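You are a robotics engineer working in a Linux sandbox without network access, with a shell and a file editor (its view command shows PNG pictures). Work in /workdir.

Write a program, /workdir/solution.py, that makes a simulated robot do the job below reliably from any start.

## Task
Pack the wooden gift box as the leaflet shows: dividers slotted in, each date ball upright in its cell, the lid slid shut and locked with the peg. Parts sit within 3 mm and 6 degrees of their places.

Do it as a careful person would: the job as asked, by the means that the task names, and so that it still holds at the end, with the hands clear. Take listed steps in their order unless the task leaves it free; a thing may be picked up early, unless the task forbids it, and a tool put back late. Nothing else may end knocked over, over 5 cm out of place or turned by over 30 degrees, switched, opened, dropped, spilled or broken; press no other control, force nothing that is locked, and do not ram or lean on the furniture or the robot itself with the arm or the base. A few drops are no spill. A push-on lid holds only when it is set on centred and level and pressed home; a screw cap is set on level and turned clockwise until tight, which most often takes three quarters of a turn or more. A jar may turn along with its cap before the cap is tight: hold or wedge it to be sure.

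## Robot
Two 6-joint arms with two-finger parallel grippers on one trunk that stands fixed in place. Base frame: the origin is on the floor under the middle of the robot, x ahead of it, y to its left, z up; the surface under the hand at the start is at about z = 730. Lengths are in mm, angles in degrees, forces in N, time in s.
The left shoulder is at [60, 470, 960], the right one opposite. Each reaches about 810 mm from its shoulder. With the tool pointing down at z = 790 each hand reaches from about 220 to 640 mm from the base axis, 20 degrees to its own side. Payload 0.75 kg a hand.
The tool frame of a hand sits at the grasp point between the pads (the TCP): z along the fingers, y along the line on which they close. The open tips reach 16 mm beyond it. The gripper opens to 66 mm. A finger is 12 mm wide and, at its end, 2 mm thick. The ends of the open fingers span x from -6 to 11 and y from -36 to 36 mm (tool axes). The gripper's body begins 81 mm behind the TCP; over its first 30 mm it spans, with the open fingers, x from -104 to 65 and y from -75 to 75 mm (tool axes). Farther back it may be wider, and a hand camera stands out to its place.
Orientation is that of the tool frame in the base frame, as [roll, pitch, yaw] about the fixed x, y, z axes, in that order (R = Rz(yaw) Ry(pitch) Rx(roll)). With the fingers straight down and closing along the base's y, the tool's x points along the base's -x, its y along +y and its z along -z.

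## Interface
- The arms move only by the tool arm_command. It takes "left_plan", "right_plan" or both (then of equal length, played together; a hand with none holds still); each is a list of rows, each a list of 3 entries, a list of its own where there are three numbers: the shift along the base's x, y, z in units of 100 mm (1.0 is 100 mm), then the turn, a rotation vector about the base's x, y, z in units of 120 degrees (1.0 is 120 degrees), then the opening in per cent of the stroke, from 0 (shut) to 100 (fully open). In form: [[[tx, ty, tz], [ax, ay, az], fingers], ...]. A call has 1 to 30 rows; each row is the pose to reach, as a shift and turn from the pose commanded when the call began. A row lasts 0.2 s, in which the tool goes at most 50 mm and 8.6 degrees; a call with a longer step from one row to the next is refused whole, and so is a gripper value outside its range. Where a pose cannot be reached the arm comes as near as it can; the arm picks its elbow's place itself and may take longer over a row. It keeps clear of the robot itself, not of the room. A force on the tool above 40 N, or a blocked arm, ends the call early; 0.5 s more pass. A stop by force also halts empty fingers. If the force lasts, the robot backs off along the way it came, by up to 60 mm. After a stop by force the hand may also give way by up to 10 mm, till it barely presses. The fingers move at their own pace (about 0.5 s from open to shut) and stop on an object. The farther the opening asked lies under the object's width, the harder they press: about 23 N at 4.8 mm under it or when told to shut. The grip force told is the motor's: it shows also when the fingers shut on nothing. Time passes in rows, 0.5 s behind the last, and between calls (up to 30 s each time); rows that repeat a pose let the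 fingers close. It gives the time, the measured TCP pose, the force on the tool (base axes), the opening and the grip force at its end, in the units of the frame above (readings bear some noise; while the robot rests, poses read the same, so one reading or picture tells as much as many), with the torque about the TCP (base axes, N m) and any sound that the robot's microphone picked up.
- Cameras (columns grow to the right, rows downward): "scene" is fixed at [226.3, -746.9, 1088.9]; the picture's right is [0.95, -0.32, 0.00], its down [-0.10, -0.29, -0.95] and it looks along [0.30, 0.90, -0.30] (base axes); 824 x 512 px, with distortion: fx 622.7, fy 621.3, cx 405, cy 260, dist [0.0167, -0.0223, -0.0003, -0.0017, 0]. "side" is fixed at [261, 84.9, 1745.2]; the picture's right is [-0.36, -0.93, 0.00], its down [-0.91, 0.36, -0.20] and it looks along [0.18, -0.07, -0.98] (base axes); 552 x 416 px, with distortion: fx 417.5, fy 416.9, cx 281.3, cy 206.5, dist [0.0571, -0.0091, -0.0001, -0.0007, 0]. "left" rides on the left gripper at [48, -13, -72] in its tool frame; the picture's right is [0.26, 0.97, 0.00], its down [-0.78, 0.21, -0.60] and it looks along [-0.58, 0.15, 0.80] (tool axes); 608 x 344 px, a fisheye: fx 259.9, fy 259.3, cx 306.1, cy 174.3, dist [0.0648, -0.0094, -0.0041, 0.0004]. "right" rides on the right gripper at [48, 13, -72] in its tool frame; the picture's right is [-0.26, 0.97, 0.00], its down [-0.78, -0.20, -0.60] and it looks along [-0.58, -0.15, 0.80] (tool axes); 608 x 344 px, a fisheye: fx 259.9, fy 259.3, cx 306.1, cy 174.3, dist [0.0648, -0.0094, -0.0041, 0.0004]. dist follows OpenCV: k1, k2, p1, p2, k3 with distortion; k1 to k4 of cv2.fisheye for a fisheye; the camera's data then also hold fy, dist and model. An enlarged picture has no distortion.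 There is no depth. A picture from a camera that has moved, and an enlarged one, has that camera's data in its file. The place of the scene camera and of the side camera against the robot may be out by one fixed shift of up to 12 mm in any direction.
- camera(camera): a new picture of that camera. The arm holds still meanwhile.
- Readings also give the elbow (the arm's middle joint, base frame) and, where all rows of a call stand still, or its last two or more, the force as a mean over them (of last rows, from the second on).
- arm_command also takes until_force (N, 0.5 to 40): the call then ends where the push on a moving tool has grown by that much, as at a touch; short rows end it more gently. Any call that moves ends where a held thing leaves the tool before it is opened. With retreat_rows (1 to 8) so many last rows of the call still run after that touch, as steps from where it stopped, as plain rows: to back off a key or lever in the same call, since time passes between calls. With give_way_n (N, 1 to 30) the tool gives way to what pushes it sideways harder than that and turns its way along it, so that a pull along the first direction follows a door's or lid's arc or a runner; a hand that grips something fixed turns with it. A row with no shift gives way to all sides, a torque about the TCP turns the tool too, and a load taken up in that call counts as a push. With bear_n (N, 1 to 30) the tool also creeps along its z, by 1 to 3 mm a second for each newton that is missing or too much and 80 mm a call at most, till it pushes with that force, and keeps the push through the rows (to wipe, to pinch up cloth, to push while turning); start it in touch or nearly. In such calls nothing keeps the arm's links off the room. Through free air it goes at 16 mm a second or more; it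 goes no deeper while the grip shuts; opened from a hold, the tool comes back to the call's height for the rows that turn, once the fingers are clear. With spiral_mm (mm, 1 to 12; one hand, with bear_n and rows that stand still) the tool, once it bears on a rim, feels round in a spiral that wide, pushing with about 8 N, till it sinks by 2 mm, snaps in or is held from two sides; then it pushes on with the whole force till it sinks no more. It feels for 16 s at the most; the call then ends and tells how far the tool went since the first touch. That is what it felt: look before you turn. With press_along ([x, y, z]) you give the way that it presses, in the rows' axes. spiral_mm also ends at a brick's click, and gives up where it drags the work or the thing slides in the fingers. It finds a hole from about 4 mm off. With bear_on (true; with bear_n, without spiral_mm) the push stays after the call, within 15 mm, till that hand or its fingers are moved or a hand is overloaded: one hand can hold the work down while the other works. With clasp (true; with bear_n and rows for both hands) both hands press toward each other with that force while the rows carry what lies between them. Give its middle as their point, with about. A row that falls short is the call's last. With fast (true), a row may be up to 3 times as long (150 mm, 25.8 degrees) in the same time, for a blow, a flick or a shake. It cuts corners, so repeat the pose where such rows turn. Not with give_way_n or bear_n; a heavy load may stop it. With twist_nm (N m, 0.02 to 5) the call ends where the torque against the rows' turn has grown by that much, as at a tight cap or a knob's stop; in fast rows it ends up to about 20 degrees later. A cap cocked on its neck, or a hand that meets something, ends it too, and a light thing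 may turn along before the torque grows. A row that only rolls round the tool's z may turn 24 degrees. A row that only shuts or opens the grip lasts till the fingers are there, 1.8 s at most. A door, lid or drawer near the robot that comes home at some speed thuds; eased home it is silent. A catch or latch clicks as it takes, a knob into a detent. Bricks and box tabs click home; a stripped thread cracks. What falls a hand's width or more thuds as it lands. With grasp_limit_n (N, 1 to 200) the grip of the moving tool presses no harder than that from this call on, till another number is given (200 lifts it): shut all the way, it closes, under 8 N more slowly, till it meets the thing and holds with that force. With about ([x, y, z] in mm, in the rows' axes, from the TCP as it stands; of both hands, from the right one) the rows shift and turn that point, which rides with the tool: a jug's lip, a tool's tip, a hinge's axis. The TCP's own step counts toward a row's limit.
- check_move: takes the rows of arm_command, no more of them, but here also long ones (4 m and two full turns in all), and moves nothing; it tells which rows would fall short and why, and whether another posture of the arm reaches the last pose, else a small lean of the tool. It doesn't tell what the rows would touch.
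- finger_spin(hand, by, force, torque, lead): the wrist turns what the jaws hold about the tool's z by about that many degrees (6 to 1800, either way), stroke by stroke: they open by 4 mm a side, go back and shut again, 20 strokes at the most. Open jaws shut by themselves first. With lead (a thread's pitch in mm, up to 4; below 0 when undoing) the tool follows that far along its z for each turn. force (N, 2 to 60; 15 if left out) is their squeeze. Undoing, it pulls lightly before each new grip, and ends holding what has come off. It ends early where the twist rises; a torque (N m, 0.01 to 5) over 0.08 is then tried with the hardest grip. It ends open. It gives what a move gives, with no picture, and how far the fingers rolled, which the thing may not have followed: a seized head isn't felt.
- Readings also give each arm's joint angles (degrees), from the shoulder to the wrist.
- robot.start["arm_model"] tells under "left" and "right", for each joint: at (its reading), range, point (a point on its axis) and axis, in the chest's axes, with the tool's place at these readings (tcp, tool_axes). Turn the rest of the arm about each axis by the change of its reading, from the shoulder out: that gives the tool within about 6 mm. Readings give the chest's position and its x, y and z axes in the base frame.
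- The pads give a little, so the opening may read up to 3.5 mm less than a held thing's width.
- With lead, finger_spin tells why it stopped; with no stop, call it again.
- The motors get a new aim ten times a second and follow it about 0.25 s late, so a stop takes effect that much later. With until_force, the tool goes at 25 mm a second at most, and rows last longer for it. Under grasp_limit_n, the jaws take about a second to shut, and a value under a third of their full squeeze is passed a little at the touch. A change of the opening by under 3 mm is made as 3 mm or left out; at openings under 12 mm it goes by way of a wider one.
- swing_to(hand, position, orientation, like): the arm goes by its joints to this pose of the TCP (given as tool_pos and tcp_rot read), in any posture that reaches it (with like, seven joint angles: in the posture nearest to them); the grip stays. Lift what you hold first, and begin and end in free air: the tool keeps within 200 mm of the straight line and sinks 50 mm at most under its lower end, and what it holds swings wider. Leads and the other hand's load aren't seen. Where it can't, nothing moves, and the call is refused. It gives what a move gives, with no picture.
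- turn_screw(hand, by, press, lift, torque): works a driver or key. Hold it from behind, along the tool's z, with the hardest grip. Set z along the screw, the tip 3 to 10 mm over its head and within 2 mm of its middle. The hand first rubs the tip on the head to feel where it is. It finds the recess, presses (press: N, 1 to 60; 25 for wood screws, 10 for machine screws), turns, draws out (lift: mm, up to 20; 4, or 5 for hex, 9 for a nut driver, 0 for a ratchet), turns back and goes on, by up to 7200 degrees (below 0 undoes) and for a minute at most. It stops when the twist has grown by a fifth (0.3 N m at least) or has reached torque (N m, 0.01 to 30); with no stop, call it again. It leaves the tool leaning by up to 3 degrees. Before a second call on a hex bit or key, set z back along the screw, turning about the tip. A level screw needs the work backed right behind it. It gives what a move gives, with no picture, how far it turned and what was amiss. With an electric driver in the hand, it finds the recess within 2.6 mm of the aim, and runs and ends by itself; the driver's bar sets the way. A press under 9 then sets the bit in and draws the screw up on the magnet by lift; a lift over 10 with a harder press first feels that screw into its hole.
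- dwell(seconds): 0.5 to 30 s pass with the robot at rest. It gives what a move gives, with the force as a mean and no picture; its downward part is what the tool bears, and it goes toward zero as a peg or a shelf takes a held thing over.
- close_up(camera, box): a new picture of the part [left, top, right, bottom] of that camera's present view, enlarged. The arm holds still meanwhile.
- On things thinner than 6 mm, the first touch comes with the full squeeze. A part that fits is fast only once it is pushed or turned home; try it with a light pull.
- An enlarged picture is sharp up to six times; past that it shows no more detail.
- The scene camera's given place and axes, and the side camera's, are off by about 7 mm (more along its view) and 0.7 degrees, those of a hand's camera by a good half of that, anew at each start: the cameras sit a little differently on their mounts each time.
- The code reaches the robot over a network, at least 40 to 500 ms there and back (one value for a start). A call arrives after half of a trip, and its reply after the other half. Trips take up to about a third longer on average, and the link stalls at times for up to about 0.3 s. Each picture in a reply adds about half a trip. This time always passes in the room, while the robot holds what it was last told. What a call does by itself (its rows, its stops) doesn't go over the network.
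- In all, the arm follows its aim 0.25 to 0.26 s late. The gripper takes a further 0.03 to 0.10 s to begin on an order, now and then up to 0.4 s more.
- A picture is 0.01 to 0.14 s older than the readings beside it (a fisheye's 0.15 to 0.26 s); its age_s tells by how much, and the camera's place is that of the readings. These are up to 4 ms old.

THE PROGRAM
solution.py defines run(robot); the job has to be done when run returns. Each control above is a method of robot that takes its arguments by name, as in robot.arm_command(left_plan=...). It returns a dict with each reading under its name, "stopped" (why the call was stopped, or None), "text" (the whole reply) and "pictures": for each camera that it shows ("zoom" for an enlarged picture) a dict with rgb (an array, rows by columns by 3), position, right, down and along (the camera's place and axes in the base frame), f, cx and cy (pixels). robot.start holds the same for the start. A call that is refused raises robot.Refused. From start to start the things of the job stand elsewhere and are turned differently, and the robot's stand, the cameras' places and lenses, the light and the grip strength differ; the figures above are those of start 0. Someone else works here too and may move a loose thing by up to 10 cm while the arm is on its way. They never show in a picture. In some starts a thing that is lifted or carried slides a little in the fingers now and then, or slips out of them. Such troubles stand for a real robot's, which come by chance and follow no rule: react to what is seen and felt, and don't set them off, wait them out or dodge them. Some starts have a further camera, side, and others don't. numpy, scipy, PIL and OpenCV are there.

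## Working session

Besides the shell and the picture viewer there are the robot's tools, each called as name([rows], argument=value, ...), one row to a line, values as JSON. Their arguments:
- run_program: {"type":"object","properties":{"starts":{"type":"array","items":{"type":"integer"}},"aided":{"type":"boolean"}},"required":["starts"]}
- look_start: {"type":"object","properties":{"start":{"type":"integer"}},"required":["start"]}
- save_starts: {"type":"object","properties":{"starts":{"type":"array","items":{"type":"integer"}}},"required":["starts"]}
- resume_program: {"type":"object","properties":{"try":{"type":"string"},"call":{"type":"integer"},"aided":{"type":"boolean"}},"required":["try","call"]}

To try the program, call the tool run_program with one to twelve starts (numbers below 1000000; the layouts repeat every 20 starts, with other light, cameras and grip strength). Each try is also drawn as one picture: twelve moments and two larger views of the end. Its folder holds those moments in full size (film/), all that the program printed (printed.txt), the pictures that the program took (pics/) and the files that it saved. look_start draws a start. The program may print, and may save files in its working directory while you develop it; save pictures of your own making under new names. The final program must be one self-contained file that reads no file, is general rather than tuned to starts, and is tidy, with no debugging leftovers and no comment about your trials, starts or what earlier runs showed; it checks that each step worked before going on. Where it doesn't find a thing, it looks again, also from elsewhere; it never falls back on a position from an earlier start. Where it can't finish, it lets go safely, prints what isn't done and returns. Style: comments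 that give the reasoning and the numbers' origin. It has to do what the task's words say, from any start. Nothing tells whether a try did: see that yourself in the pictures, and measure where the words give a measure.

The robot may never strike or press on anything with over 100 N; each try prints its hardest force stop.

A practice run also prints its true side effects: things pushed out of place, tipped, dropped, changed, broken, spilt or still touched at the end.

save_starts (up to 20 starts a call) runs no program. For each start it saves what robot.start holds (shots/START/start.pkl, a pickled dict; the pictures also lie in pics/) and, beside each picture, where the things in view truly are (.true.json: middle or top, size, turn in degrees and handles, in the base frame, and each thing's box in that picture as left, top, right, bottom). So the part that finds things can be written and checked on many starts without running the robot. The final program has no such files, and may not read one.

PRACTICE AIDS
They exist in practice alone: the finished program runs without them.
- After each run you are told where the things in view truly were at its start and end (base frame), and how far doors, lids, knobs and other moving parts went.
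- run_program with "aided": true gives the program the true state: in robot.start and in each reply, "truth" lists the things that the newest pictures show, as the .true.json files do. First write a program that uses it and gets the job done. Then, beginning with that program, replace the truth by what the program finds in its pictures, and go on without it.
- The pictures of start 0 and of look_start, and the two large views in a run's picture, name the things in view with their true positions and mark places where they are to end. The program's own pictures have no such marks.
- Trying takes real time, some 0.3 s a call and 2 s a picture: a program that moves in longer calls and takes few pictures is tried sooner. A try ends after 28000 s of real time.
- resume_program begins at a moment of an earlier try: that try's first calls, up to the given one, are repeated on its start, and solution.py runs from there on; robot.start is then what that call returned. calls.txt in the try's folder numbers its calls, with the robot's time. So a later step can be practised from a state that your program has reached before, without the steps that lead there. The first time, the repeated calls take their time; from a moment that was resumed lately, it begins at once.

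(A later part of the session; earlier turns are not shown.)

```bash
cd /workdir && sed -n 1,440p src/f_job.py
```

```text
# ---------------------------------------------------------------- the job

# The leaflet's view from above, as (row from near to far, column from right to left).
CELLS = {COCONUT: [(1, 1), (0, 0), (-1, -1)], PISTACHIO: [(-1, 1), (0, -1), (1, 0)],
         COCOA: [(1, -1), (-1, 0), (0, 1)]}
CELL_SIZE = 2 * SLOT_X, 2 * SLOT_Y
WORK = shift(378, 28, TABLE_Z)
PARK = {"left": aim(420, 350, 920, -90), "right": aim(440, -260, 900, 10)}
# The tool's pose in a divider's frame: over its middle, the fingertips 14 mm down its faces.
DIVIDER_GRIP = shift(-3, 0, 26) @ turn(x=180)
# Within these tilts the gripper's body and its camera pass over the balls on the tray.
TILTS = range(-20, 36, 5)


def bearing(arm, pose):
    """The heading from an arm's shoulder to a pose."""
    x, y, _ = pose[:3, 3] - arm.chain.points[1]
    return np.degrees(np.arctan2(y, x))


def askew(home):
    """The wrist's turn that clears a divider's ends of the walls, its side toward the right hand."""
    return turn(z=-25 if home[0, 3] else 25)


def high_end(pose):
    """The height of the higher end of a divider's lower edge."""
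    return put(pose, [(-85, 0, 0), (85, 0, 0)])[:, 2].max()


def cell_pose(cell):
    """A ball's place in the box. It sinks into the felt a little."""
    return shift(*np.multiply(cell, CELL_SIZE), FLOOR_Z - 0.7)


def ball_grip(yaw, tilt, roll):
    """The tool's pose in a ball's frame: the pads' last few mm take the cup by its rim."""
    return aim(0, 0, CUP_RIM + 0.5, yaw, tilt, roll) @ shift(-4, 0, -12)


class Packer:
    def __init__(self, robot):
        self.robot = robot
        self.arms = self.left, self.right = Arm(robot, "left"), Arm(robot, "right")
        self.box = None
        self.calibrated = self.slotted = self.shut = self.pegged = False
        self.blocks = []
        self.build(box_blocks())
        self.balls = {}  # cell: (shape, pose in the box)
        self.vacant = []  # places that balls were taken from

    # -------- shared means

    def build(self, blocks):
        """Add to the box's model what has become a part of it."""
        self.blocks = self.blocks + blocks
        self.box_shape = Shape("box", self.blocks, fewest=45)

    def around(self):
        """The box and the balls in it: what may stand before or behind another thing."""
        return [(self.box_shape, self.box)] + [(shape, self.box @ at) for shape, at in self.balls.values()]

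    def see_box(self, view, doubt=2.0, others=()):
        """Bring the box's pose up to date, as this camera in this posture sees it."""
        doubts = [doubt, doubt, 1.5, 0.5, 0.5, 0.6 * doubt]
        self.box = view.locate(self.box_shape, upright(self.box, TABLE_Z), doubts,
                               self.around()[1:] + list(others), wider=[3, 3, 1, 1, 1, 3])

    def see_load(self, arm, view, doubt, others=()):
        """The pose of what an arm holds, which may have slid in the fingers."""
        pose = view.locate(arm.load, arm.pose @ arm.held, doubt, others)
        if np.abs(gap(inv(arm.held) @ inv(arm.pose) @ pose, np.eye(4)) / doubt).max() > 2:
            arm.held = inv(arm.pose) @ pose
        return pose

    def search(self, arm, what, spots, find):
        """Look from one spot after another till find gives something."""
        arm.asked = STROKE
        for spot in filter(arm.reaches, spots):
            arm.move(spot)
            found = find()
            if found is not None:
                return found
        raise Trouble(f"no {what} is to be seen")

    def fits(self, arm, tool):
        """Whether the arm reaches a pose outside the box, with its open fingers 3 mm clear of that."""
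        points = put(inv(self.box) @ tool, finger_points(52))
        return not (np.abs(points) < (94, 108, RIM_Z + 3)).all(1).any() and arm.reaches(tool)

    def facing(self, arm, place, grip):
        """A round thing may be taken at any yaw: its pose, turned to suit the arm, or None."""
        poses = (shift(*place[:3, 3]) @ turn(z=bearing(arm, place) + aside - heading(grip @ DOWN))
                 for aside in (0, 20, 40, -20))
        return next((pose for pose in poses if self.fits(arm, pose @ grip)), None)

    def take(self, arm, shape, place, grip, doubt, opening, widths, squeeze=200, others=()):
        """Come down on a thing seen at place, looking again on the way, and grip it.

        grip is the tool's pose in the thing's frame, widths the openings that a good grip reads.
        """
        arm.asked = max(opening, 52)
        arm.move(shift(z=45) @ place @ grip)
        place = arm.look(put(place @ grip, (0, 0, 12))).locate(shape, place, doubt, others)
        arm.asked = opening
        arm.move(place @ grip, pace=12)
        arm.settle(place @ grip, 0.8, 1)
        now = arm.look(put(arm.pose, (10, 0, 12))).locate(shape, place, 0.4 * np.array(doubt), others)
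        if norm(gap(now @ grip, arm.pose)[:3]) > 4:
            raise Trouble(f"the {shape.name} doesn't stand between the fingers")
        arm.grip(0, grasp_limit_n=squeeze)
        if not widths[0] < arm.opening < widths[1]:
            arm.grip(opening)
            raise Trouble(f"the fingers didn't get the {shape.name}")
        arm.load, arm.held, arm.source, arm.slipped = shape, inv(arm.pose) @ now, now, False

    # -------- the box

    def calibrate(self):
        """Find the box, and with it the faults of cameras and joints, from seven sides."""
        left, right = self.arms
        left.swing(aim(440, 110, 950, 0, -10))
        right.swing(aim(420, -300, 900))
        for arm in self.arms:
            if not arm.calibrate_eye():
                arm.rise(-40)
                arm.calibrate_eye()
        sightings = []

        def sight(arm, fit):
            if fit.share < 0.7:
                raise Trouble("the box isn't seen well")
            sightings.append((arm, arm.angles, inv(arm.pose) @ fit.pose, fit.spread))
            self.box = calibrate_joints(self.arms, sightings, self.box)

        def find(arm):
            fit = find_box(arm.look(), self.box_shape)
            return fit if fit.share > 0.7 and fit.count > 200 else None

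        spots = aim(420, 105, 930, -45), aim(440, 110, 950, 0, -10), aim(470, 170, 930, -90), aim(400, 30, 930, -60)
        fit = self.search(left, "box", spots, partial(find, left))
        self.box = upright(fit.pose, TABLE_Z)
        sight(left, fit)
        for pose in (aim(-110, 60, 170, -25), aim(-70, 30, 130, -90, 15), aim(-20, 150, 150, -80)):
            left.move(shift(*self.box[:3, 3]) @ pose)
            sight(left, left.look().fit(self.box_shape, self.box, [6, 6, 3, 1, 1, 2]))
        left.move(PARK["left"])
        spots = (shift(*self.box[:3, 3]) @ aim(-110, y, 170, 45, 10) for y in (-130, -90, -170))
        sight(right, self.search(right, "box", spots, partial(find, right)))
        for pose in (aim(-130, -50, 130, 10, 25), aim(-30, -140, 130, 90, 20)):
            right.move(shift(*self.box[:3, 3]) @ pose)
            sight(right, right.look().fit(self.box_shape, self.box, [6, 6, 3, 1, 1, 2]))
        right.move(PARK["right"])
        self.build(pale_tops(self.blocks))
        self.calibrated = True

    def free_arm(self):
        return self.right if self.left.load else self.left

    def find_box_again(self):
        arm = self.free_arm()

        def find():
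            view = arm.look()
            fit = view.fit(self.box_shape, self.box, [5, 5, 3, 0.5, 0.5, 3], self.around()[1:])
            if fit.share < 0.65:
                fit = find_box(view, self.box_shape, self.shut)
            return fit.pose if fit.share > 0.55 and fit.count > 150 else None

        spots = [aim(x, 28 + arm.sign * y, 910, arm.sign * yaw) for x, y, yaw in
                 ((400, 110, -90), (480, 130, -90), (380, 60, -30))]
        self.box = self.search(arm, "box", spots, find)

    def drag_box(self, goal):
        """Slide the box over the table, held by the rim of its near wall."""
        arm = self.free_arm()
        grips = [aim(-86.5, 0, 39, -90 * arm.sign, tilt) @ shift(-4, 0, -16) for tilt in range(5, 36, 5)]
        grips = [grip for grip in grips if arm.reaches(self.box @ grip) and arm.reaches(goal @ grip)]
        if not grips:
            raise Trouble("the box is out of reach")
        grip = grips[0]
        arm.asked = 26
        arm.move(self.box @ shift(z=45) @ grip)
        self.see_box(arm.look(), 4)
        arm.move(self.box @ grip, pace=12)
        arm.settle(self.box @ grip, 1.5, 1)
        arm.grip(0, grasp_limit_n=200)
        if not 3 < arm.opening < 11:
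            arm.grip(26)
            raise Trouble("the fingers didn't get the box's wall")
        # The arm trails its command by some mm under the drag.
        beyond = shift(*(5 * unit(goal[:3, 3] - self.box[:3, 3]))) @ goal
        arm.move(beyond @ inv(upright(self.box, TABLE_Z)) @ arm.pose, pace=8, free=False)
        self.box = goal
        arm.grip(26)
        arm.rise(60)
        arm.asked = STROKE
        arm.move(goal @ aim(0, 130 * arm.sign, 160, -90 * arm.sign))
        self.see_box(arm.look(), 5)

    def fetch_box(self):
        for _ in range(3):
            error = gap(self.box, WORK)
            if abs(error[0]) < 16 and abs(error[1]) < 11 and abs(error[5]) < 5:
                return
            self.drag_box(WORK)
        raise Trouble("the box doesn't come to where both arms reach it")

    # -------- dividers

    def grip_divider(self, shape, place):
        arm = self.left
        self.take(arm, shape, place, DIVIDER_GRIP, [3, 3, 2, 0.5, 0.5, 1], 22, (0.8, 5), others=self.around())
        # The shut fingers have brought it into their middle plane.
        slid = gap(DIVIDER_GRIP @ arm.held, np.eye(4))
        arm.held = inv(DIVIDER_GRIP) @ step_pose(slid * (1, 0, 1, 0, 1, 0))

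    def take_divider(self, long):
        arm, shape, middle = self.left, divider_shape(long), (390, 300, TRAY_Z + 20)

        def find():
            found = find_dividers(arm.look(middle), middle)
            # A finger may hide an end or the notches, so the kind is told again from right above.
            for fit, _ in sorted(found, key=lambda one: (one[1] != long, -one[0].count)):
                arm.move(upright(fit.pose, TRAY_Z) @ shift(55, 0, 125) @ turn(x=180))
                closer = fit_divider(arm.look(put(fit.pose, (20, 0, 24))), fit.pose)
                if closer and closer[1] == long:
                    return closer[0].pose
            return None

        spots = aim(370, 330, 910, -90, -10), aim(420, 310, 930, -90, -10), aim(340, 350, 930, -80, -5)
        self.grip_divider(shape, upright(self.search(arm, shape.name, spots, find), TRAY_Z))
        arm.rise(70)

    def see_held_divider(self, home, low=True, slid=1):
        """The held divider's pose in the frame of its place in the box, from both hands' cameras.

        Its own hand's camera looks along it and sees only a stub: that tells the place sideways
        and the heading. The other one sees its side: the place lengthwise, height and pitch.
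        """
        arm, helper = self.arms
        view = arm.look(put(arm.pose, (20, -8, 16)))
        own = arm.pose @ arm.held
        if low:
            # From this near too little of the box shows to tell its lean; that stays as last seen.
            self.box = view.locate(self.box_shape, self.box, [1.5, 1.5, 0.2, 0.02, 0.02, 1], [(arm.load, own)])
        else:
            self.see_box(view, 3, [(arm.load, own)])
        fit = view.fit(arm.load, own, [0.5, 0.2, 0.7, 0.2, 0.5, 0.15], self.around())
        own = fit.pose if arm.load.shown_by(fit) else own
        view = helper.look(put(self.box, (0, 0, 35)), 240)
        view.hands.append((hand_shape(arm.opening), arm.pose))
        box = view.locate(self.box_shape, upright(self.box), [3, 3, 2, 0.5, 0.5, 0.7], [(arm.load, own)])
        link = self.box @ inv(box)
        doubts = [2, 0.03, 2.5 * slid, 0.1, 1.5 * slid, 0.03]
        now = link @ view.locate(arm.load, inv(link) @ own, doubts, [(self.box_shape, box)])
        arm.held = inv(arm.pose) @ now
        return inv(self.box @ home) @ now

    def lower_divider(self, home):
        """Bring the divider between the walls, 4 mm over its slots.

        It is only 1 mm shorter than the box is wide. So it goes down askew, and only the wrist,
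        which moves smoothly, turns it straight.
        """
        arm = self.left

        def tool(height):
            return self.box @ home @ shift(z=height) @ inv(arm.held) @ askew(home)

        arm.move(tool(64))
        self.see_held_divider(home, low=False, slid=1.5)
        arm.settle(tool(60), 1.5, 3)
        arm.move(tool(31), pace=10)
        for _ in range(7):
            arm.settle(tool(28), 0.3, 1.6, 2)
            self.see_held_divider(home)
            error = np.abs(gap(inv(self.box @ home @ shift(z=28)) @ arm.pose @ inv(askew(home)) @ arm.held, np.eye(4)))
            # A degree of pitch lowers an end by 1.5 mm.
            if error[0] < 0.6 and error[1] < 1.5 and error[2] + 1.5 * error[4] < 2.6:
                break
        if error[0] > 2 or error[2] + 1.5 * error[4] > 4:
            raise Trouble("the divider doesn't go down between the walls")
        self.slotted = True
        arm.move(arm.pose @ inv(askew(home)), free=False)

    def line_up_divider(self, home, aside, height):
        """Steer the divider between the walls till it is level and that far aside and up."""
        arm, inside = self.left, height < DIVIDER_HEIGHT
        for _ in range(8):
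            now = self.see_held_divider(home)
            error = np.abs(gap(now, shift(0, aside, height)))
            # A degree of heading shifts the ends by 1.5 mm; the slots have 0.5 mm of play a side.
            miss = 0 if inside else error[1] + 1.5 * error[5]
            if miss < 0.65 and error[2] < 2.2 and error[4] < 1 or miss > 10:
                break
            # Lengthwise the walls have it now; to pull against them would only drag the box.
            arm.settle(self.box @ home @ shift(now[0, 3], aside, height) @ inv(arm.held), 0.15, 2, 1)
        if miss > 2:
            raise Trouble("the divider doesn't line up with its slots")

    def drop_divider(self, home):
        """Let the divider drop from 3 mm over its slots; the fingers stay round it till it is in."""
        arm = self.left
        shape = arm.load
        try:
            # The measure may be off by as much as the slots' play, so after a miss the aim varies.
            for aside in (0, 0, 0.7, -0.7, 1.4, -1.4):
                self.line_up_divider(home, aside, DIVIDER_HEIGHT + 3)
                arm.release(12)
                arm.grip(0)
                # Fingers that shut on nothing tell that it has dropped.
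                if arm.opening < 0.8:
                    return
                arm.load, arm.held = shape, arm.held @ shift(z=-6)
                if high_end(self.see_held_divider(home, slid=2)) < DIVIDER_HEIGHT - 3:
                    return
            raise Trouble("the divider doesn't drop into its slots")
        except Trouble:
            # Drawn straight up between the walls it might wedge and lift the box.
            if arm.load:
                arm.move(self.box @ home @ shift(z=28) @ inv(arm.held), free=False)
                arm.move(arm.pose @ askew(home), free=False)
                self.slotted = False
            raise

    def see_divider(self, shape, home):
        """The pose of a divider that is in or on its slots, in the frame of its place."""
        arm = self.left
        arm.asked = STROKE
        arm.move(self.box @ aim(-60, 70, 130, -45))
        view = arm.look(put(self.box, (0, 0, 20)), 260)
        self.see_box(view, 2, [(shape, self.box @ home)])
        best = Fit(self.box)
        for height in (0, 12, 24):
            if best.share < 0.75:
                prior = self.box @ home @ shift(z=height)
                best = better(best, view.fit(shape, prior, [0.5, 0.5 + height / 12, 5, 1, 2, 0.3 + height / 24], self.around()))
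        if not shape.shown_by(best):
            raise Trouble(f"the {shape.name} isn't seen in the box")
        return inv(self.box @ home) @ best.pose

    def add_divider(self, long, side):
        arm, helper = self.arms
        shape = divider_shape(long)
        home = (shift(side * SLOT_X, 0, FLOOR_Z) @ turn(z=90) if long
                else shift(0, side * SLOT_Y, FLOOR_Z) @ turn(z=180))
        helper.asked = STROKE
        helper.move(self.box @ aim(-150, -190, 140, 57, 15))
        if not self.slotted:
            if not arm.load:
                self.take_divider(long)
            self.lower_divider(home)
            self.drop_divider(home)
        for last in (False, False, False, True):
            if arm.opening < 12:
                arm.release(12)
                arm.rise(45)
            seat = self.see_divider(shape, home)
            if high_end(seat) < 2.5:
                break
            if last:
                raise Trouble("the divider doesn't go home")
            # When one end drops 3 degrees ahead of the other, it wedges between the walls.
            self.grip_divider(shape, self.box @ home @ seat)
            if high_end(seat) < DIVIDER_HEIGHT - 2:
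                self.line_up_divider(home, 0, 4)
            else:
                self.drop_divider(home)
        self.slotted = False
        # Like the liners, it looks a little lower than it is.
        blocks = [(*put(home, np.array(block[:3]).T).round(3).clip(max=(99, 99, 29.6)).T, BIRCH)
                  for block in divider_blocks(long)]
        self.build(blocks + pale_tops(blocks))

    # -------- balls

    def cell_grips(self, arm, cell):
        """The grips that reach a ball in a cell, those that leave the fingers most room first."""
        home, fingers = cell_pose(cell), finger_points(34.4)

        def room(angles):
            grip = ball_grip(*angles)
            points = put(shift(z=3) @ grip, fingers)
            x, y, z = put(home, points).T
            aside = np.c_[25 - abs(points[:, 0]), 28 - abs(points[:, 1]),
                          INSIDE_X - abs(x), INSIDE_Y + y, INSIDE_Y - y]
            above = z[:, None] - [LINER_Z, LINER_Z, RIM_Z, RIM_Z, SILL_Z]
            clear = np.hypot(aside.clip(0), above.clip(0)) + np.maximum(aside, above).clip(None, 0)
            # The camera has to see the ball's middle over the rim.
            sight = (grip @ arm.eye)[:3, 3] - (0, 0, BALL_MIDDLE)
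            at_rim = put(home, sight * (RIM_Z - FLOOR_Z - BALL_MIDDLE) / sight[2])
            hidden = max(0, *(np.abs(at_rim[:2]) + 5 - (INSIDE_X, INSIDE_Y)))
            return clear.min() - 0.15 * hidden - 0.05 * abs(angles[2]) - 0.005 * abs(angles[0] + 20 * arm.sign)

        options = itertools.product(-arm.sign * np.arange(-40, 100, 10), range(-10, 31, 5), (-5, 0, 5))
        grips = (ball_grip(*angles) for angles in sorted(options, key=room, reverse=True)[:150])
        return (grip for grip in grips if arm.reaches(self.box @ home @ grip))

    def find_ball(self, shape):
        """The pose of the nearest such ball outside the box, which may stand or lie."""
        arm = self.right

        def find():
            found = find_round(arm.look(), shape, 18, 16.5, arm.pose[:2, 3], 240, self.around(), least=0.4)
            for fit in sorted(found, key=lambda fit: norm(fit.pose[:3, 3] - arm.chain.points[1])):
                spots = (shift(*fit.pose[:3, 3]) @ aim(0, 0, 85, bearing(arm, fit.pose), tilt) for tilt in (5, 20, 35))
                spot = next(filter(arm.reaches, spots), None)
                if spot is not None and np.abs((inv(self.box) @ fit.pose)[:2, 3]).max() > 105:
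                    arm.move(spot)
                    closer = fit_ball(arm.look(put(fit.pose, (0, 0, BALL_MIDDLE))), shape, fit.pose, self.around())
                    if closer.share > 0.55:
                        return closer.pose
            return None

        # Over the tray, then over the table round it.
        spots = [aim(x, y, 895, yaw, tilt) for x, y, yaw, tilt in
                 ((450, -215, 10, 0), (520, -215, 10, 0), (430, -150, 10, 0), (430, -310, 20, 0),
                  (540, -290, 20, 0), (340, -230, 10, 0), (560, -20, 45, 20), (500, -400, 10, 0))]
        return self.search(arm, shape.name, spots, find)

    def lift_ball(self, shape, place, grip):
        """4 N hold a ball; from 7 N on it would keep a dent."""
        arm = self.right
        self.take(arm, shape, place, grip, [4, 4, 3, 0.1, 0.1, 0.1], 52, (29, 36), squeeze=4)
        self.vacant.append(put(place, (0, 0, BALL_MIDDLE)) - (0, 0, BALL_MIDDLE))
        arm.rise(58)
        view = arm.look(put(arm.pose, (10, 0, 10)))
        arm.held = inv(arm.pose) @ view.locate(shape, arm.pose @ arm.held, [2, 2, 1, 0.1, 0.1, 0.1])

    def righting_grip(self, place):
        """The grip on a ball from which tilting the hand brings it nearest to upright."""
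        rim = put(place, (0, 0, CUP_RIM))
        grips = [inv(place) @ aim(*rim, yaw, tilt) @ shift(-4, 0, -11) for yaw in range(-60, 150, 10) for tilt in TILTS]
        grips.sort(key=lambda grip: min(lean(aim(0, 0, 0, 0, tilt) @ inv(grip)) for tilt in TILTS))
        for grip in grips:
            if self.fits(self.right, place @ grip):
                return grip
```

```bash
cd /workdir && sed -n 441,861p src/f_job.py; cat src/z_run.py
```

```text
        raise Trouble("the ball is out of reach")

    def stand_ball(self):
        """Set the held ball on a vacant place, leaning least: from under 34 degrees it rights itself."""
        arm, options = self.right, []
        for (number, place), aside, tilt in itertools.product(enumerate(self.vacant), (0, 20, 40, -20), TILTS):
            ball = aim(0, 0, 0, bearing(arm, shift(*place)) + aside, tilt) @ arm.held
            x, y, _ = put(ball, (0, 0, BALL_MIDDLE))
            lowest = put(ball, arm.load.parts[0])[:, 2].min()
            options.append((round(lean(ball)), number, shift(*(place - (x, y, lowest - 2))) @ ball @ inv(arm.held)))
        for _, number, tool in sorted(options, key=lambda option: option[:2]):
            if self.fits(arm, tool):
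                arm.move(shift(z=70) @ tool)
                arm.move(tool, pace=8)
                arm.settle(tool, 3, 1.5)
                arm.release(56)
                self.vacant.pop(number)
                arm.rise(70)
                return
        raise Trouble("there is no free place for the ball")

    def take_ball(self, shape, cell):
        """Take a ball the way that its cell needs; one that lies, or stands too tight, is moved first."""
        for _ in range(4):
            place = self.find_ball(shape)
            for grip in self.cell_grips(self.right, cell) if lean(place) < 30 else ():
                turned = self.facing(self.right, place, grip)
                if turned is not None:
                    return self.lift_ball(shape, turned, grip)
            self.lift_ball(shape, place, self.righting_grip(place))
            self.stand_ball()
        raise Trouble(f"the {shape.name} doesn't stay upright")

    def grip_in_cell(self, arm, shape, cell, at):
        """Take hold of a ball whose pose in the box is at."""
        home, grip = cell_pose(cell), next(self.cell_grips(arm, cell), None)
        if grip is None:
            raise Trouble("a cell is out of reach")
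        arm.asked = 41
        # Halfway to the ball, and 4 mm high, the open fingers clear both it and the cell's sides.
        over = moved(home, gap(at, home) * (0.5, 0.5, 0, 0, 0, 0)) @ shift(z=4)
        arm.move(self.box @ over @ shift(z=70) @ grip)
        arm.move(self.box @ over @ shift(z=24) @ grip, pace=12)
        self.see_box(arm.look(put(arm.pose, (10, 0, 16))), 3)
        arm.settle(self.box @ over @ shift(z=16) @ grip, 0.6, 2)
        arm.move(self.box @ over @ grip, pace=4, free=False)
        arm.grip(0, grasp_limit_n=4)
        if arm.opening < 27:
            arm.grip(39)
            raise Trouble(f"the fingers didn't get the {shape.name}")
        arm.load, arm.held = shape, inv(arm.pose) @ self.box @ at

    def take_stray(self, shape):
        """A ball that has slipped may have fallen into any empty cell; if so, lift it out."""
        arm = self.right
        arm.asked = STROKE
        arm.move(self.box @ aim(0, 0, 160, 60, 15))
        view = arm.look(put(self.box, (0, 0, 20)), 300)
        self.see_box(view, 3)
        for fit in find_round(view, shape, 14, 16.5, self.box[:2, 3], 90, self.around(), least=0.4):
            at = inv(self.box) @ fit.pose
            cell = tuple(np.rint(at[:2, 3] / CELL_SIZE).astype(int).tolist())
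            if np.abs(cell).max() < 2 and cell not in self.balls:
                self.grip_in_cell(arm, shape, cell, upright(at, FLOOR_Z))
                arm.rise(75)
                break

    def set_ball_down(self, arm, cell):
        """From just over the floor: centre the ball, let go, and check before the fingers leave."""
        shape, home = arm.load, cell_pose(cell)
        self.balls.pop(cell, None)

        def look(ball):
            view = arm.look(put(arm.pose, (10, 0, 16)))
            self.see_box(view, 1.5, [(shape, ball)])
            return view

        try:
            for last in (False, False, True):
                for _ in range(3):
                    now = arm.pose @ arm.held
                    fit = look(now).fit(shape, now, [1.5, 1.5, 0.7, 0.1, 0.1, 0.1], self.around(), 0.5)
                    # A dark ball before a dark wall may not show; it is then where the hand has it.
                    now = fit.pose if shape.shown_by(fit) else now
                    error = gap(self.box @ home @ shift(z=2.5), now)[:3]
                    if norm(error[:2]) < 0.9 and abs(error[2]) < 1.5:
                        break
                    arm.settle(shift(*error) @ arm.pose, 0.3, 1.5, 1)
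                arm.release(39)
                fit = look(now).fit(shape, self.box @ home, [1.5, 1.5, 0.1, 0.1, 0.1, 0.1], self.around(), 0.5)
                if last or not shape.shown_by(fit) or norm(gap(self.box @ home, fit.pose)[:2]) < 1.3:
                    break
                # If it has slid down in the fingers, their tips would now pinch it above its middle.
                if put(inv(fit.pose) @ arm.pose, (4, 0, 16))[2] > BALL_MIDDLE - 1:
                    break
                arm.grip(0, grasp_limit_n=4)
                if arm.opening < 27:
                    arm.grip(39)
                    break
                arm.load, arm.held = shape, inv(arm.pose) @ fit.pose
        finally:
            # Even after trouble it stays in its cell; all balls are measured again before the lid.
            self.balls[cell], arm.load = (shape, home), None
        arm.rise(75)

    def add_ball(self, flavour, cell):
        arm, shape, home = self.right, Ball(flavour), cell_pose(cell)
        if cell in self.balls:
            return
        if arm.slipped and not arm.load:
            self.take_stray(shape)
        if arm.load:
            self.stand_ball()
        self.take_ball(shape, cell)
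        arm.carry(self.box @ home @ shift(z=62))
        arm.carry(self.box @ home @ shift(z=40), pace=12)
        view = arm.look(put(arm.pose, (10, 0, 16)))
        self.see_box(view, 3, [(shape, arm.pose @ arm.held)])
        arm.held = inv(arm.pose) @ self.see_load(arm, view, [1.5, 1.5, 0.7, 0.1, 0.1, 0.1], self.around())
        arm.carry(self.box @ home @ shift(z=12), pace=8)
        arm.settle(self.box @ home @ shift(z=12) @ inv(arm.held), 0.6, 2)
        arm.carry(self.box @ home @ shift(z=2.5), pace=5, free=False)
        self.set_ball_down(arm, cell)

    def see_balls(self):
        """Measure all balls from above, a column at a time."""
        arm = self.left
        arm.asked = STROKE
        self.right.move(PARK["right"])
        for column in (1, 0, -1):
            middle = self.box @ cell_pose((0, column))
            arm.move(middle @ aim(0, 25, 120, -90, 10))
            view = arm.look(put(middle, (0, 0, BALL_MIDDLE)))
            self.see_box(view, 2)
            for cell in itertools.product((-1, 0, 1), [column]):
                shape, _ = self.balls.pop(cell)
                fit = better(*(view.fit(shape, self.box @ cell_pose(cell), [off, off, 0.1, 0.1, 0.1, 0.1], self.around(), 0.55)
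                               for off in (2.5, 6)))
                self.balls[cell] = shape, inv(self.box) @ fit.pose

    def check_balls(self):
        for last in (False, False, False, True):
            self.see_balls()
            # The measure is good to about 0.7 mm, and 3 mm are allowed.
            wrong = [cell for cell, (_, at) in self.balls.items()
                     if norm(gap(at, cell_pose(cell))[:2]) > (2.5 if last else 1.8)]
            if not wrong:
                return
            if last:
                raise Trouble("a ball doesn't stay in the middle of its cell")
            for cell in wrong:
                arm, other = self.arms if cell[1] >= 0 else self.arms[::-1]
                other.move(PARK[other.side])
                shape, at = self.balls[cell]
                self.grip_in_cell(arm, shape, cell, at)
                self.set_ball_down(arm, cell)

    # -------- lid and peg

    def take_lid(self):
        """Take the lid by its bar, unless it already lies in its grooves."""
        arm = self.left

        def find():
            # Its pane lies at 753 on the tray, at 779 in the grooves and at 733 on the bare table.
            fit = find_lid(arm.look(), arm.pose[:2, 3] - (0, 70), (753, 779, 766, 740))
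            return fit.pose if fit.share > 0.7 and fit.count > 300 else None

        spots = [aim(x, y, z, -90) for x, y, z in ((510, 370, 910), (400, 290, 930), (450, 360, 930), (560, 400, 920))]
        place = self.search(arm, "lid", spots, find)
        nose = put(inv(self.box) @ place, (0, NOSE_Y, SILL_Z))
        if abs(nose[0]) < 10 and nose[1] < 65 and abs(nose[2] - SILL_Z) < 7 and lean(place) < 5:
            return
        grip = aim(0, BAR_Y, PANE_TOP + 2.5) @ shift(-4, 0, -16)
        self.take(arm, LID, place if lean(place) > 3 else upright(place), grip, [3, 3, 2, 0.6, 0.6, 1], 30, (10, 16))
        if nose[1] < 100:
            arm.move(shift(*((100 - nose[1]) * place[:3, 1])) @ arm.pose, pace=8, free=False)
        arm.rise(800 - put(place, (0, 0, SILL_Z))[2])
        arm.held = inv(arm.pose) @ arm.look().locate(LID, arm.pose @ arm.held, [2, 2, 2, 2, 1, 1])

    def enter_lid(self):
        """Lay the lid's nose on the low wall and slide it 50 mm into its grooves."""
        arm, helper = self.arms
        if not arm.load:
            self.take_lid()
        if not arm.load:
            return
        mine = self.box
        helper.asked = STROKE
        helper.move(self.box @ aim(0, -10, 130, 90, 25))

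        def goal(out, height, dip=0.0):
            """The lid that far out of the box, its nose that high and dipped by dip degrees."""
            return shift(0, NOSE_Y + out, SILL_Z + height) @ turn(x=dip) @ shift(0, -NOSE_Y, -SILL_Z)

        def measure(doubt):
            """The lid's pose in the box's frame, from the other hand's camera."""
            nonlocal mine
            guess = inv(mine) @ arm.pose @ arm.held
            view = helper.look(put(self.box, (0, 100, 46)), 260)
            self.see_box(view, 2, [(LID, self.box @ guess)])
            doubt = doubt * np.array([1, 1, 1, 0.5, 0.3, 0.3])
            now = inv(self.box) @ view.locate(LID, self.box @ guess, doubt, self.around())
            mine = arm.pose @ arm.held @ inv(now)
            return now

        def steer(out, height, dip, within):
            want = goal(out, height, dip)
            arm.carry(mine @ want, pace=6, free=height > 2)
            for _ in range(12):
                now = measure(1.5)
                nose = put(now, (0, NOSE_Y, SILL_Z)) - put(want, (0, NOSE_Y, SILL_Z))
                if abs(nose[0]) < within and abs(nose[1]) < 3 and nose[2] < 2.2 and abs(heading(now)) < within:
                    return
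                arm.settle(mine @ want @ inv(arm.held), 0.2, 1.5, 1)
            raise Trouble("the lid doesn't enter its grooves")

        arm.carry(mine @ goal(215, 15), pace=20)
        measure(4)
        try:
            for stage in ((194, 7, 1.5, 0.8), (194, -1, 1.5, 0.8), (170, 0, 1, 3), (135, 0.3, 0, 5)):
                steer(*stage)
        except Trouble:
            # Straight up from here the lid would lift the box, so it is drawn out first.
            out = (inv(mine) @ arm.pose @ arm.held)[1, 3]
            if arm.load:
                arm.move(shift(*((215 - out) * upright(mine)[:3, 1])) @ arm.pose, pace=8, free=False)
            raise
        arm.release(30)
        arm.rise(45)

    def see_lid(self, guess):
        """How far the lid stands out of the box."""
        arm = self.right
        arm.move(self.box @ aim(0, -30, 140, 90, 20))
        view = arm.look(put(self.box, (0, 30, 46)), 320)
        self.see_box(view, 4, [(LID, self.box @ shift(y=guess))])
        best = Fit(self.box)
        for out in sorted(guess + 14 * np.arange(-12, 13), key=lambda out: abs(out - guess)):
            if -7 < out < 180 and best.share < 0.65:
                prior = self.box @ shift(y=out)
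                best = better(best, view.fit(LID, prior, [1, 5, 1, 0.3, 0.3, 0.3], self.around(), 0.65))
        # The two side lines fit at any guess; they are up to 0.45 of all edges.
        if best.share < 0.55:
            raise Trouble("the lid isn't seen in its grooves")
        return (inv(self.box) @ best.pose)[1, 3]

    def shut_lid(self):
        """Push the lid home by its bar while the other hand stands behind the box."""
        arm, helper = self.arms
        arm.asked = helper.asked = STROKE
        # The felt no longer shows under the lid.
        self.blocks = [(*block[:3], ANY if block[3] == FELT else block[3]) for block in self.blocks]
        self.build([])
        # The outer finger's pad lies on the bar; the roll lifts the inner finger over the pane.
        pusher = aim(0, 105, SILL_Z + 1, 0, 0, -8) @ shift(-4, -STROKE / 2, -16)
        out = self.see_lid(135)
        for beyond in (9, 14, 20):
            helper.move(self.box @ aim(0, -125, 110, 90, 10))
            helper.move(self.box @ aim(0, -112, 40, 90, 10), pace=15)
            behind = self.box @ shift(y=out + 15) @ pusher
            arm.move(shift(z=50) @ behind)
            arm.move(behind, pace=15)
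            arm.settle(behind, 3, 1.5)
            arm.move(self.box @ shift(y=-beyond) @ pusher, pace=6, free=False)
            arm.move(self.box @ shift(y=8) @ pusher, free=False)
            arm.rise(60)
            arm.move(PARK["left"])
            helper.move(shift(y=-10) @ helper.pose, shift(y=-10, z=90) @ helper.pose)
            out = self.see_lid(0)
            if out < 1.2:
                break
        else:
            raise Trouble("the lid doesn't shut")
        self.build([(*BAR, WALNUT)] + gold_line(lambda *_: 3.5))
        self.shut = True

    def peg_grip(self):
        """The hole is 650 mm from the shoulder; this tilt leaves the elbow bent by 45 degrees there."""
        yaw = bearing(self.right, self.box @ HOLE) - heading(self.box)
        return aim(0, 0, PEG_TOP - 5, yaw, 28) @ shift(-4, 0, -12)

    def grip_peg(self, sunk, place, others=()):
        doubt = [3, 3, 1.5, 0.5, 0.5, 0.1]
        self.take(self.right, peg_shape(sunk), place, self.peg_grip(), doubt, 34, (10, 16), others=others)
        self.right.load = peg_shape(0)

    def take_peg(self):
        arm, sunk = self.right, 12  # so deep it stands in the tray

        def find():
            found = find_round(arm.look(), peg_shape(sunk), 32, 8, (400, -260), 170, self.around())
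            return self.facing(arm, found[0].pose, self.peg_grip()) if found else None

        spots = aim(370, -300, 890, 10), aim(420, -250, 880, 10), aim(330, -340, 880, 30)
        self.grip_peg(sunk, self.search(arm, "peg", spots, find))
        arm.rise(70)
        view = arm.look(put(arm.pose @ arm.held, (0, 0, 20)), 160)
        arm.held = inv(arm.pose) @ view.locate(arm.load, arm.pose @ arm.held, [1.5, 1.5, 1.5, 2, 2, 0.1])

    def look_at_hole(self, peg):
        """A close look, with the peg at that pose; the lid's line brings the box's pose up to date."""
        view = self.right.look(put(self.box @ HOLE, (10, -15, 0)))
        others = self.around()[1:] + [(peg_shape(0), peg)]
        self.box = view.locate(LID, upright(self.box), [2, 2, 2, 0.2, 0.2, 0.5], others)
        return view

    def enter_peg(self):
        """Steer the peg's tip 8 mm into the lid's hole, which has 0.6 mm of play a side."""
        arm = self.right
        if not arm.load:
            self.take_peg()

        def measure():
            """The peg's tip in the hole's frame."""
            view = self.look_at_hole(arm.pose @ arm.held)
            peg = self.see_load(arm, view, [0.7, 0.7, 0.5, 1, 1, 0.1], self.around()[:1])
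            return put(inv(self.box @ hole), peg[:3, 3])

        arm.carry(upright(self.box) @ HOLE @ shift(z=40))
        arm.settle(upright(self.box) @ HOLE @ shift(z=30) @ inv(arm.held), 2, 3)
        arm.carry(upright(self.box) @ HOLE @ shift(z=18), pace=8)
        view = self.look_at_hole(arm.pose @ arm.held)
        bore = Round("peg's hole", [[(-0.9, 3), (-0.8, 3)]], COCOA, WALNUT)
        hole = view.locate(bore, self.box @ HOLE, [1.5, 1.5, 0.1, 0.1, 0.1, 0.1], [(arm.load, arm.pose @ arm.held)])
        hole = inv(self.box) @ hole
        for _ in range(6):
            arm.carry(self.box @ hole @ shift(z=7), pace=6)
            for _ in range(6):
                tip = measure()
                if norm(tip[:2]) < 0.6 and 2.5 < tip[2] < 9:
                    break
                arm.settle(shift(*(self.box[:3, :3] @ ((0, 0, 6) - tip))) @ arm.pose, 0.2, 3, 1)
            arm.move(shift(z=-8 - tip[2]) @ arm.pose, pace=3, free=False)
            if measure()[2] < -4:
                return
        raise Trouble("the peg doesn't enter the lid's hole")

    def see_peg(self):
        """The pose of the peg that has been let go in the lid's hole."""
        arm = self.right
        arm.move(upright(self.box) @ HOLE @ shift(z=22) @ self.peg_grip(), pace=15)
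        view = self.look_at_hole(self.box @ HOLE @ shift(z=-PEG_NECK))
        head = peg_shape(PEG_NECK)
        fit = better(*(view.fit(head, self.box @ HOLE @ shift(z=proud - PEG_NECK), [0.5, 0.5, 4, 1, 1, 0.1],
                                self.around()[:1]) for proud in (0, 10)))
        if not head.shown_by(fit):
            raise Trouble("the peg isn't seen in the lid's hole")
        return fit.pose

    def lock(self):
        """Let the peg drop through the lid into the box. It jams if the lid is out by a mm."""
        arm = self.right
        if arm.load or not self.pegged:
            self.enter_peg()
        # So the peg first draws the lid home; the joints' friction swallows 2 mm of that.
        for aside in (0, 0, 3, -3):
            if arm.load:
                arm.move(shift(*(self.box[:3, :3] @ (aside, -4, -1))) @ arm.pose, free=False)
                arm.release(24)
                self.pegged = True
            peg = self.see_peg()
            if (inv(self.box) @ peg)[2, 3] < BAR_TOP - PEG_NECK + 3:
                arm.rise(50)
                return
            self.grip_peg(PEG_NECK, shift(*peg[:3, 3]) @ turn(z=heading(self.box)), self.around()[:1])
        raise Trouble("the peg doesn't go home")

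    # -------- trouble

    def get_clear(self):
        """Take both hands up and aside; one that no longer holds anything opens first."""
        for arm in self.arms:
            if not arm.load and arm.asked < arm.opening + 4:
                arm.grip(min(arm.opening + 8, STROKE))
            if arm.pose[2, 3] < 860:
                arm.rise(865 - arm.pose[2, 3])
        for arm in self.arms:
            arm.swing(PARK[arm.side])

    def let_go(self):
        """Give up safely: what a hand still holds goes back to where it was taken."""
        self.get_clear()
        for arm in self.arms:
            if arm.load:
                arm.carry(shift(z=60) @ arm.source)
                arm.carry(shift(z=1) @ arm.source, pace=8, free=False)
                arm.release(arm.opening + 12)
        self.get_clear()

    def recover(self):
        """After trouble: get clear, find the box again, and fetch it if it has moved."""
        self.get_clear()
        if self.calibrated:
            self.find_box_again()
            if not self.shut:
                self.fetch_box()
            self.get_clear()

    def persist(self, what, step):
        """Do a step, trying again after trouble."""
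        for attempt in range(5):
            try:
                if attempt:
                    self.recover()
                step()
                return True
            except (Trouble, self.robot.Refused) as trouble:
                print(f"Trouble with {what}: {trouble}.")
        return False

    def steps(self):
        """The leaflet's steps in its order, after fetching the box."""
        steps = [("finding the box", self.calibrate), ("fetching the box", self.fetch_box)]
        for long, side in ((True, 1), (True, -1), (False, -1), (False, 1)):
            steps.append((f"a {divider_shape(long).name}", partial(self.add_divider, long, side)))
        steps.append(("making room", partial(self.left.move, PARK["left"])))
        for flavour, cells in CELLS.items():
            steps += [(f"a {NAMES[flavour]}", partial(self.add_ball, flavour, cell)) for cell in cells]
        return steps + [("checking the balls", self.check_balls), ("entering the lid", self.enter_lid),
                        ("shutting the lid", self.shut_lid), ("the peg", self.lock)]


def run(robot):
    packer = Packer(robot)
    steps = packer.steps()
    while steps and packer.persist(*steps[0]):
        steps.pop(0)
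    if steps:
        print("Not done:", ", ".join(what for what, _ in steps))
        try:
            packer.let_go()
        except (Trouble, robot.Refused) as trouble:
            print(f"Trouble with letting go: {trouble}.")
```

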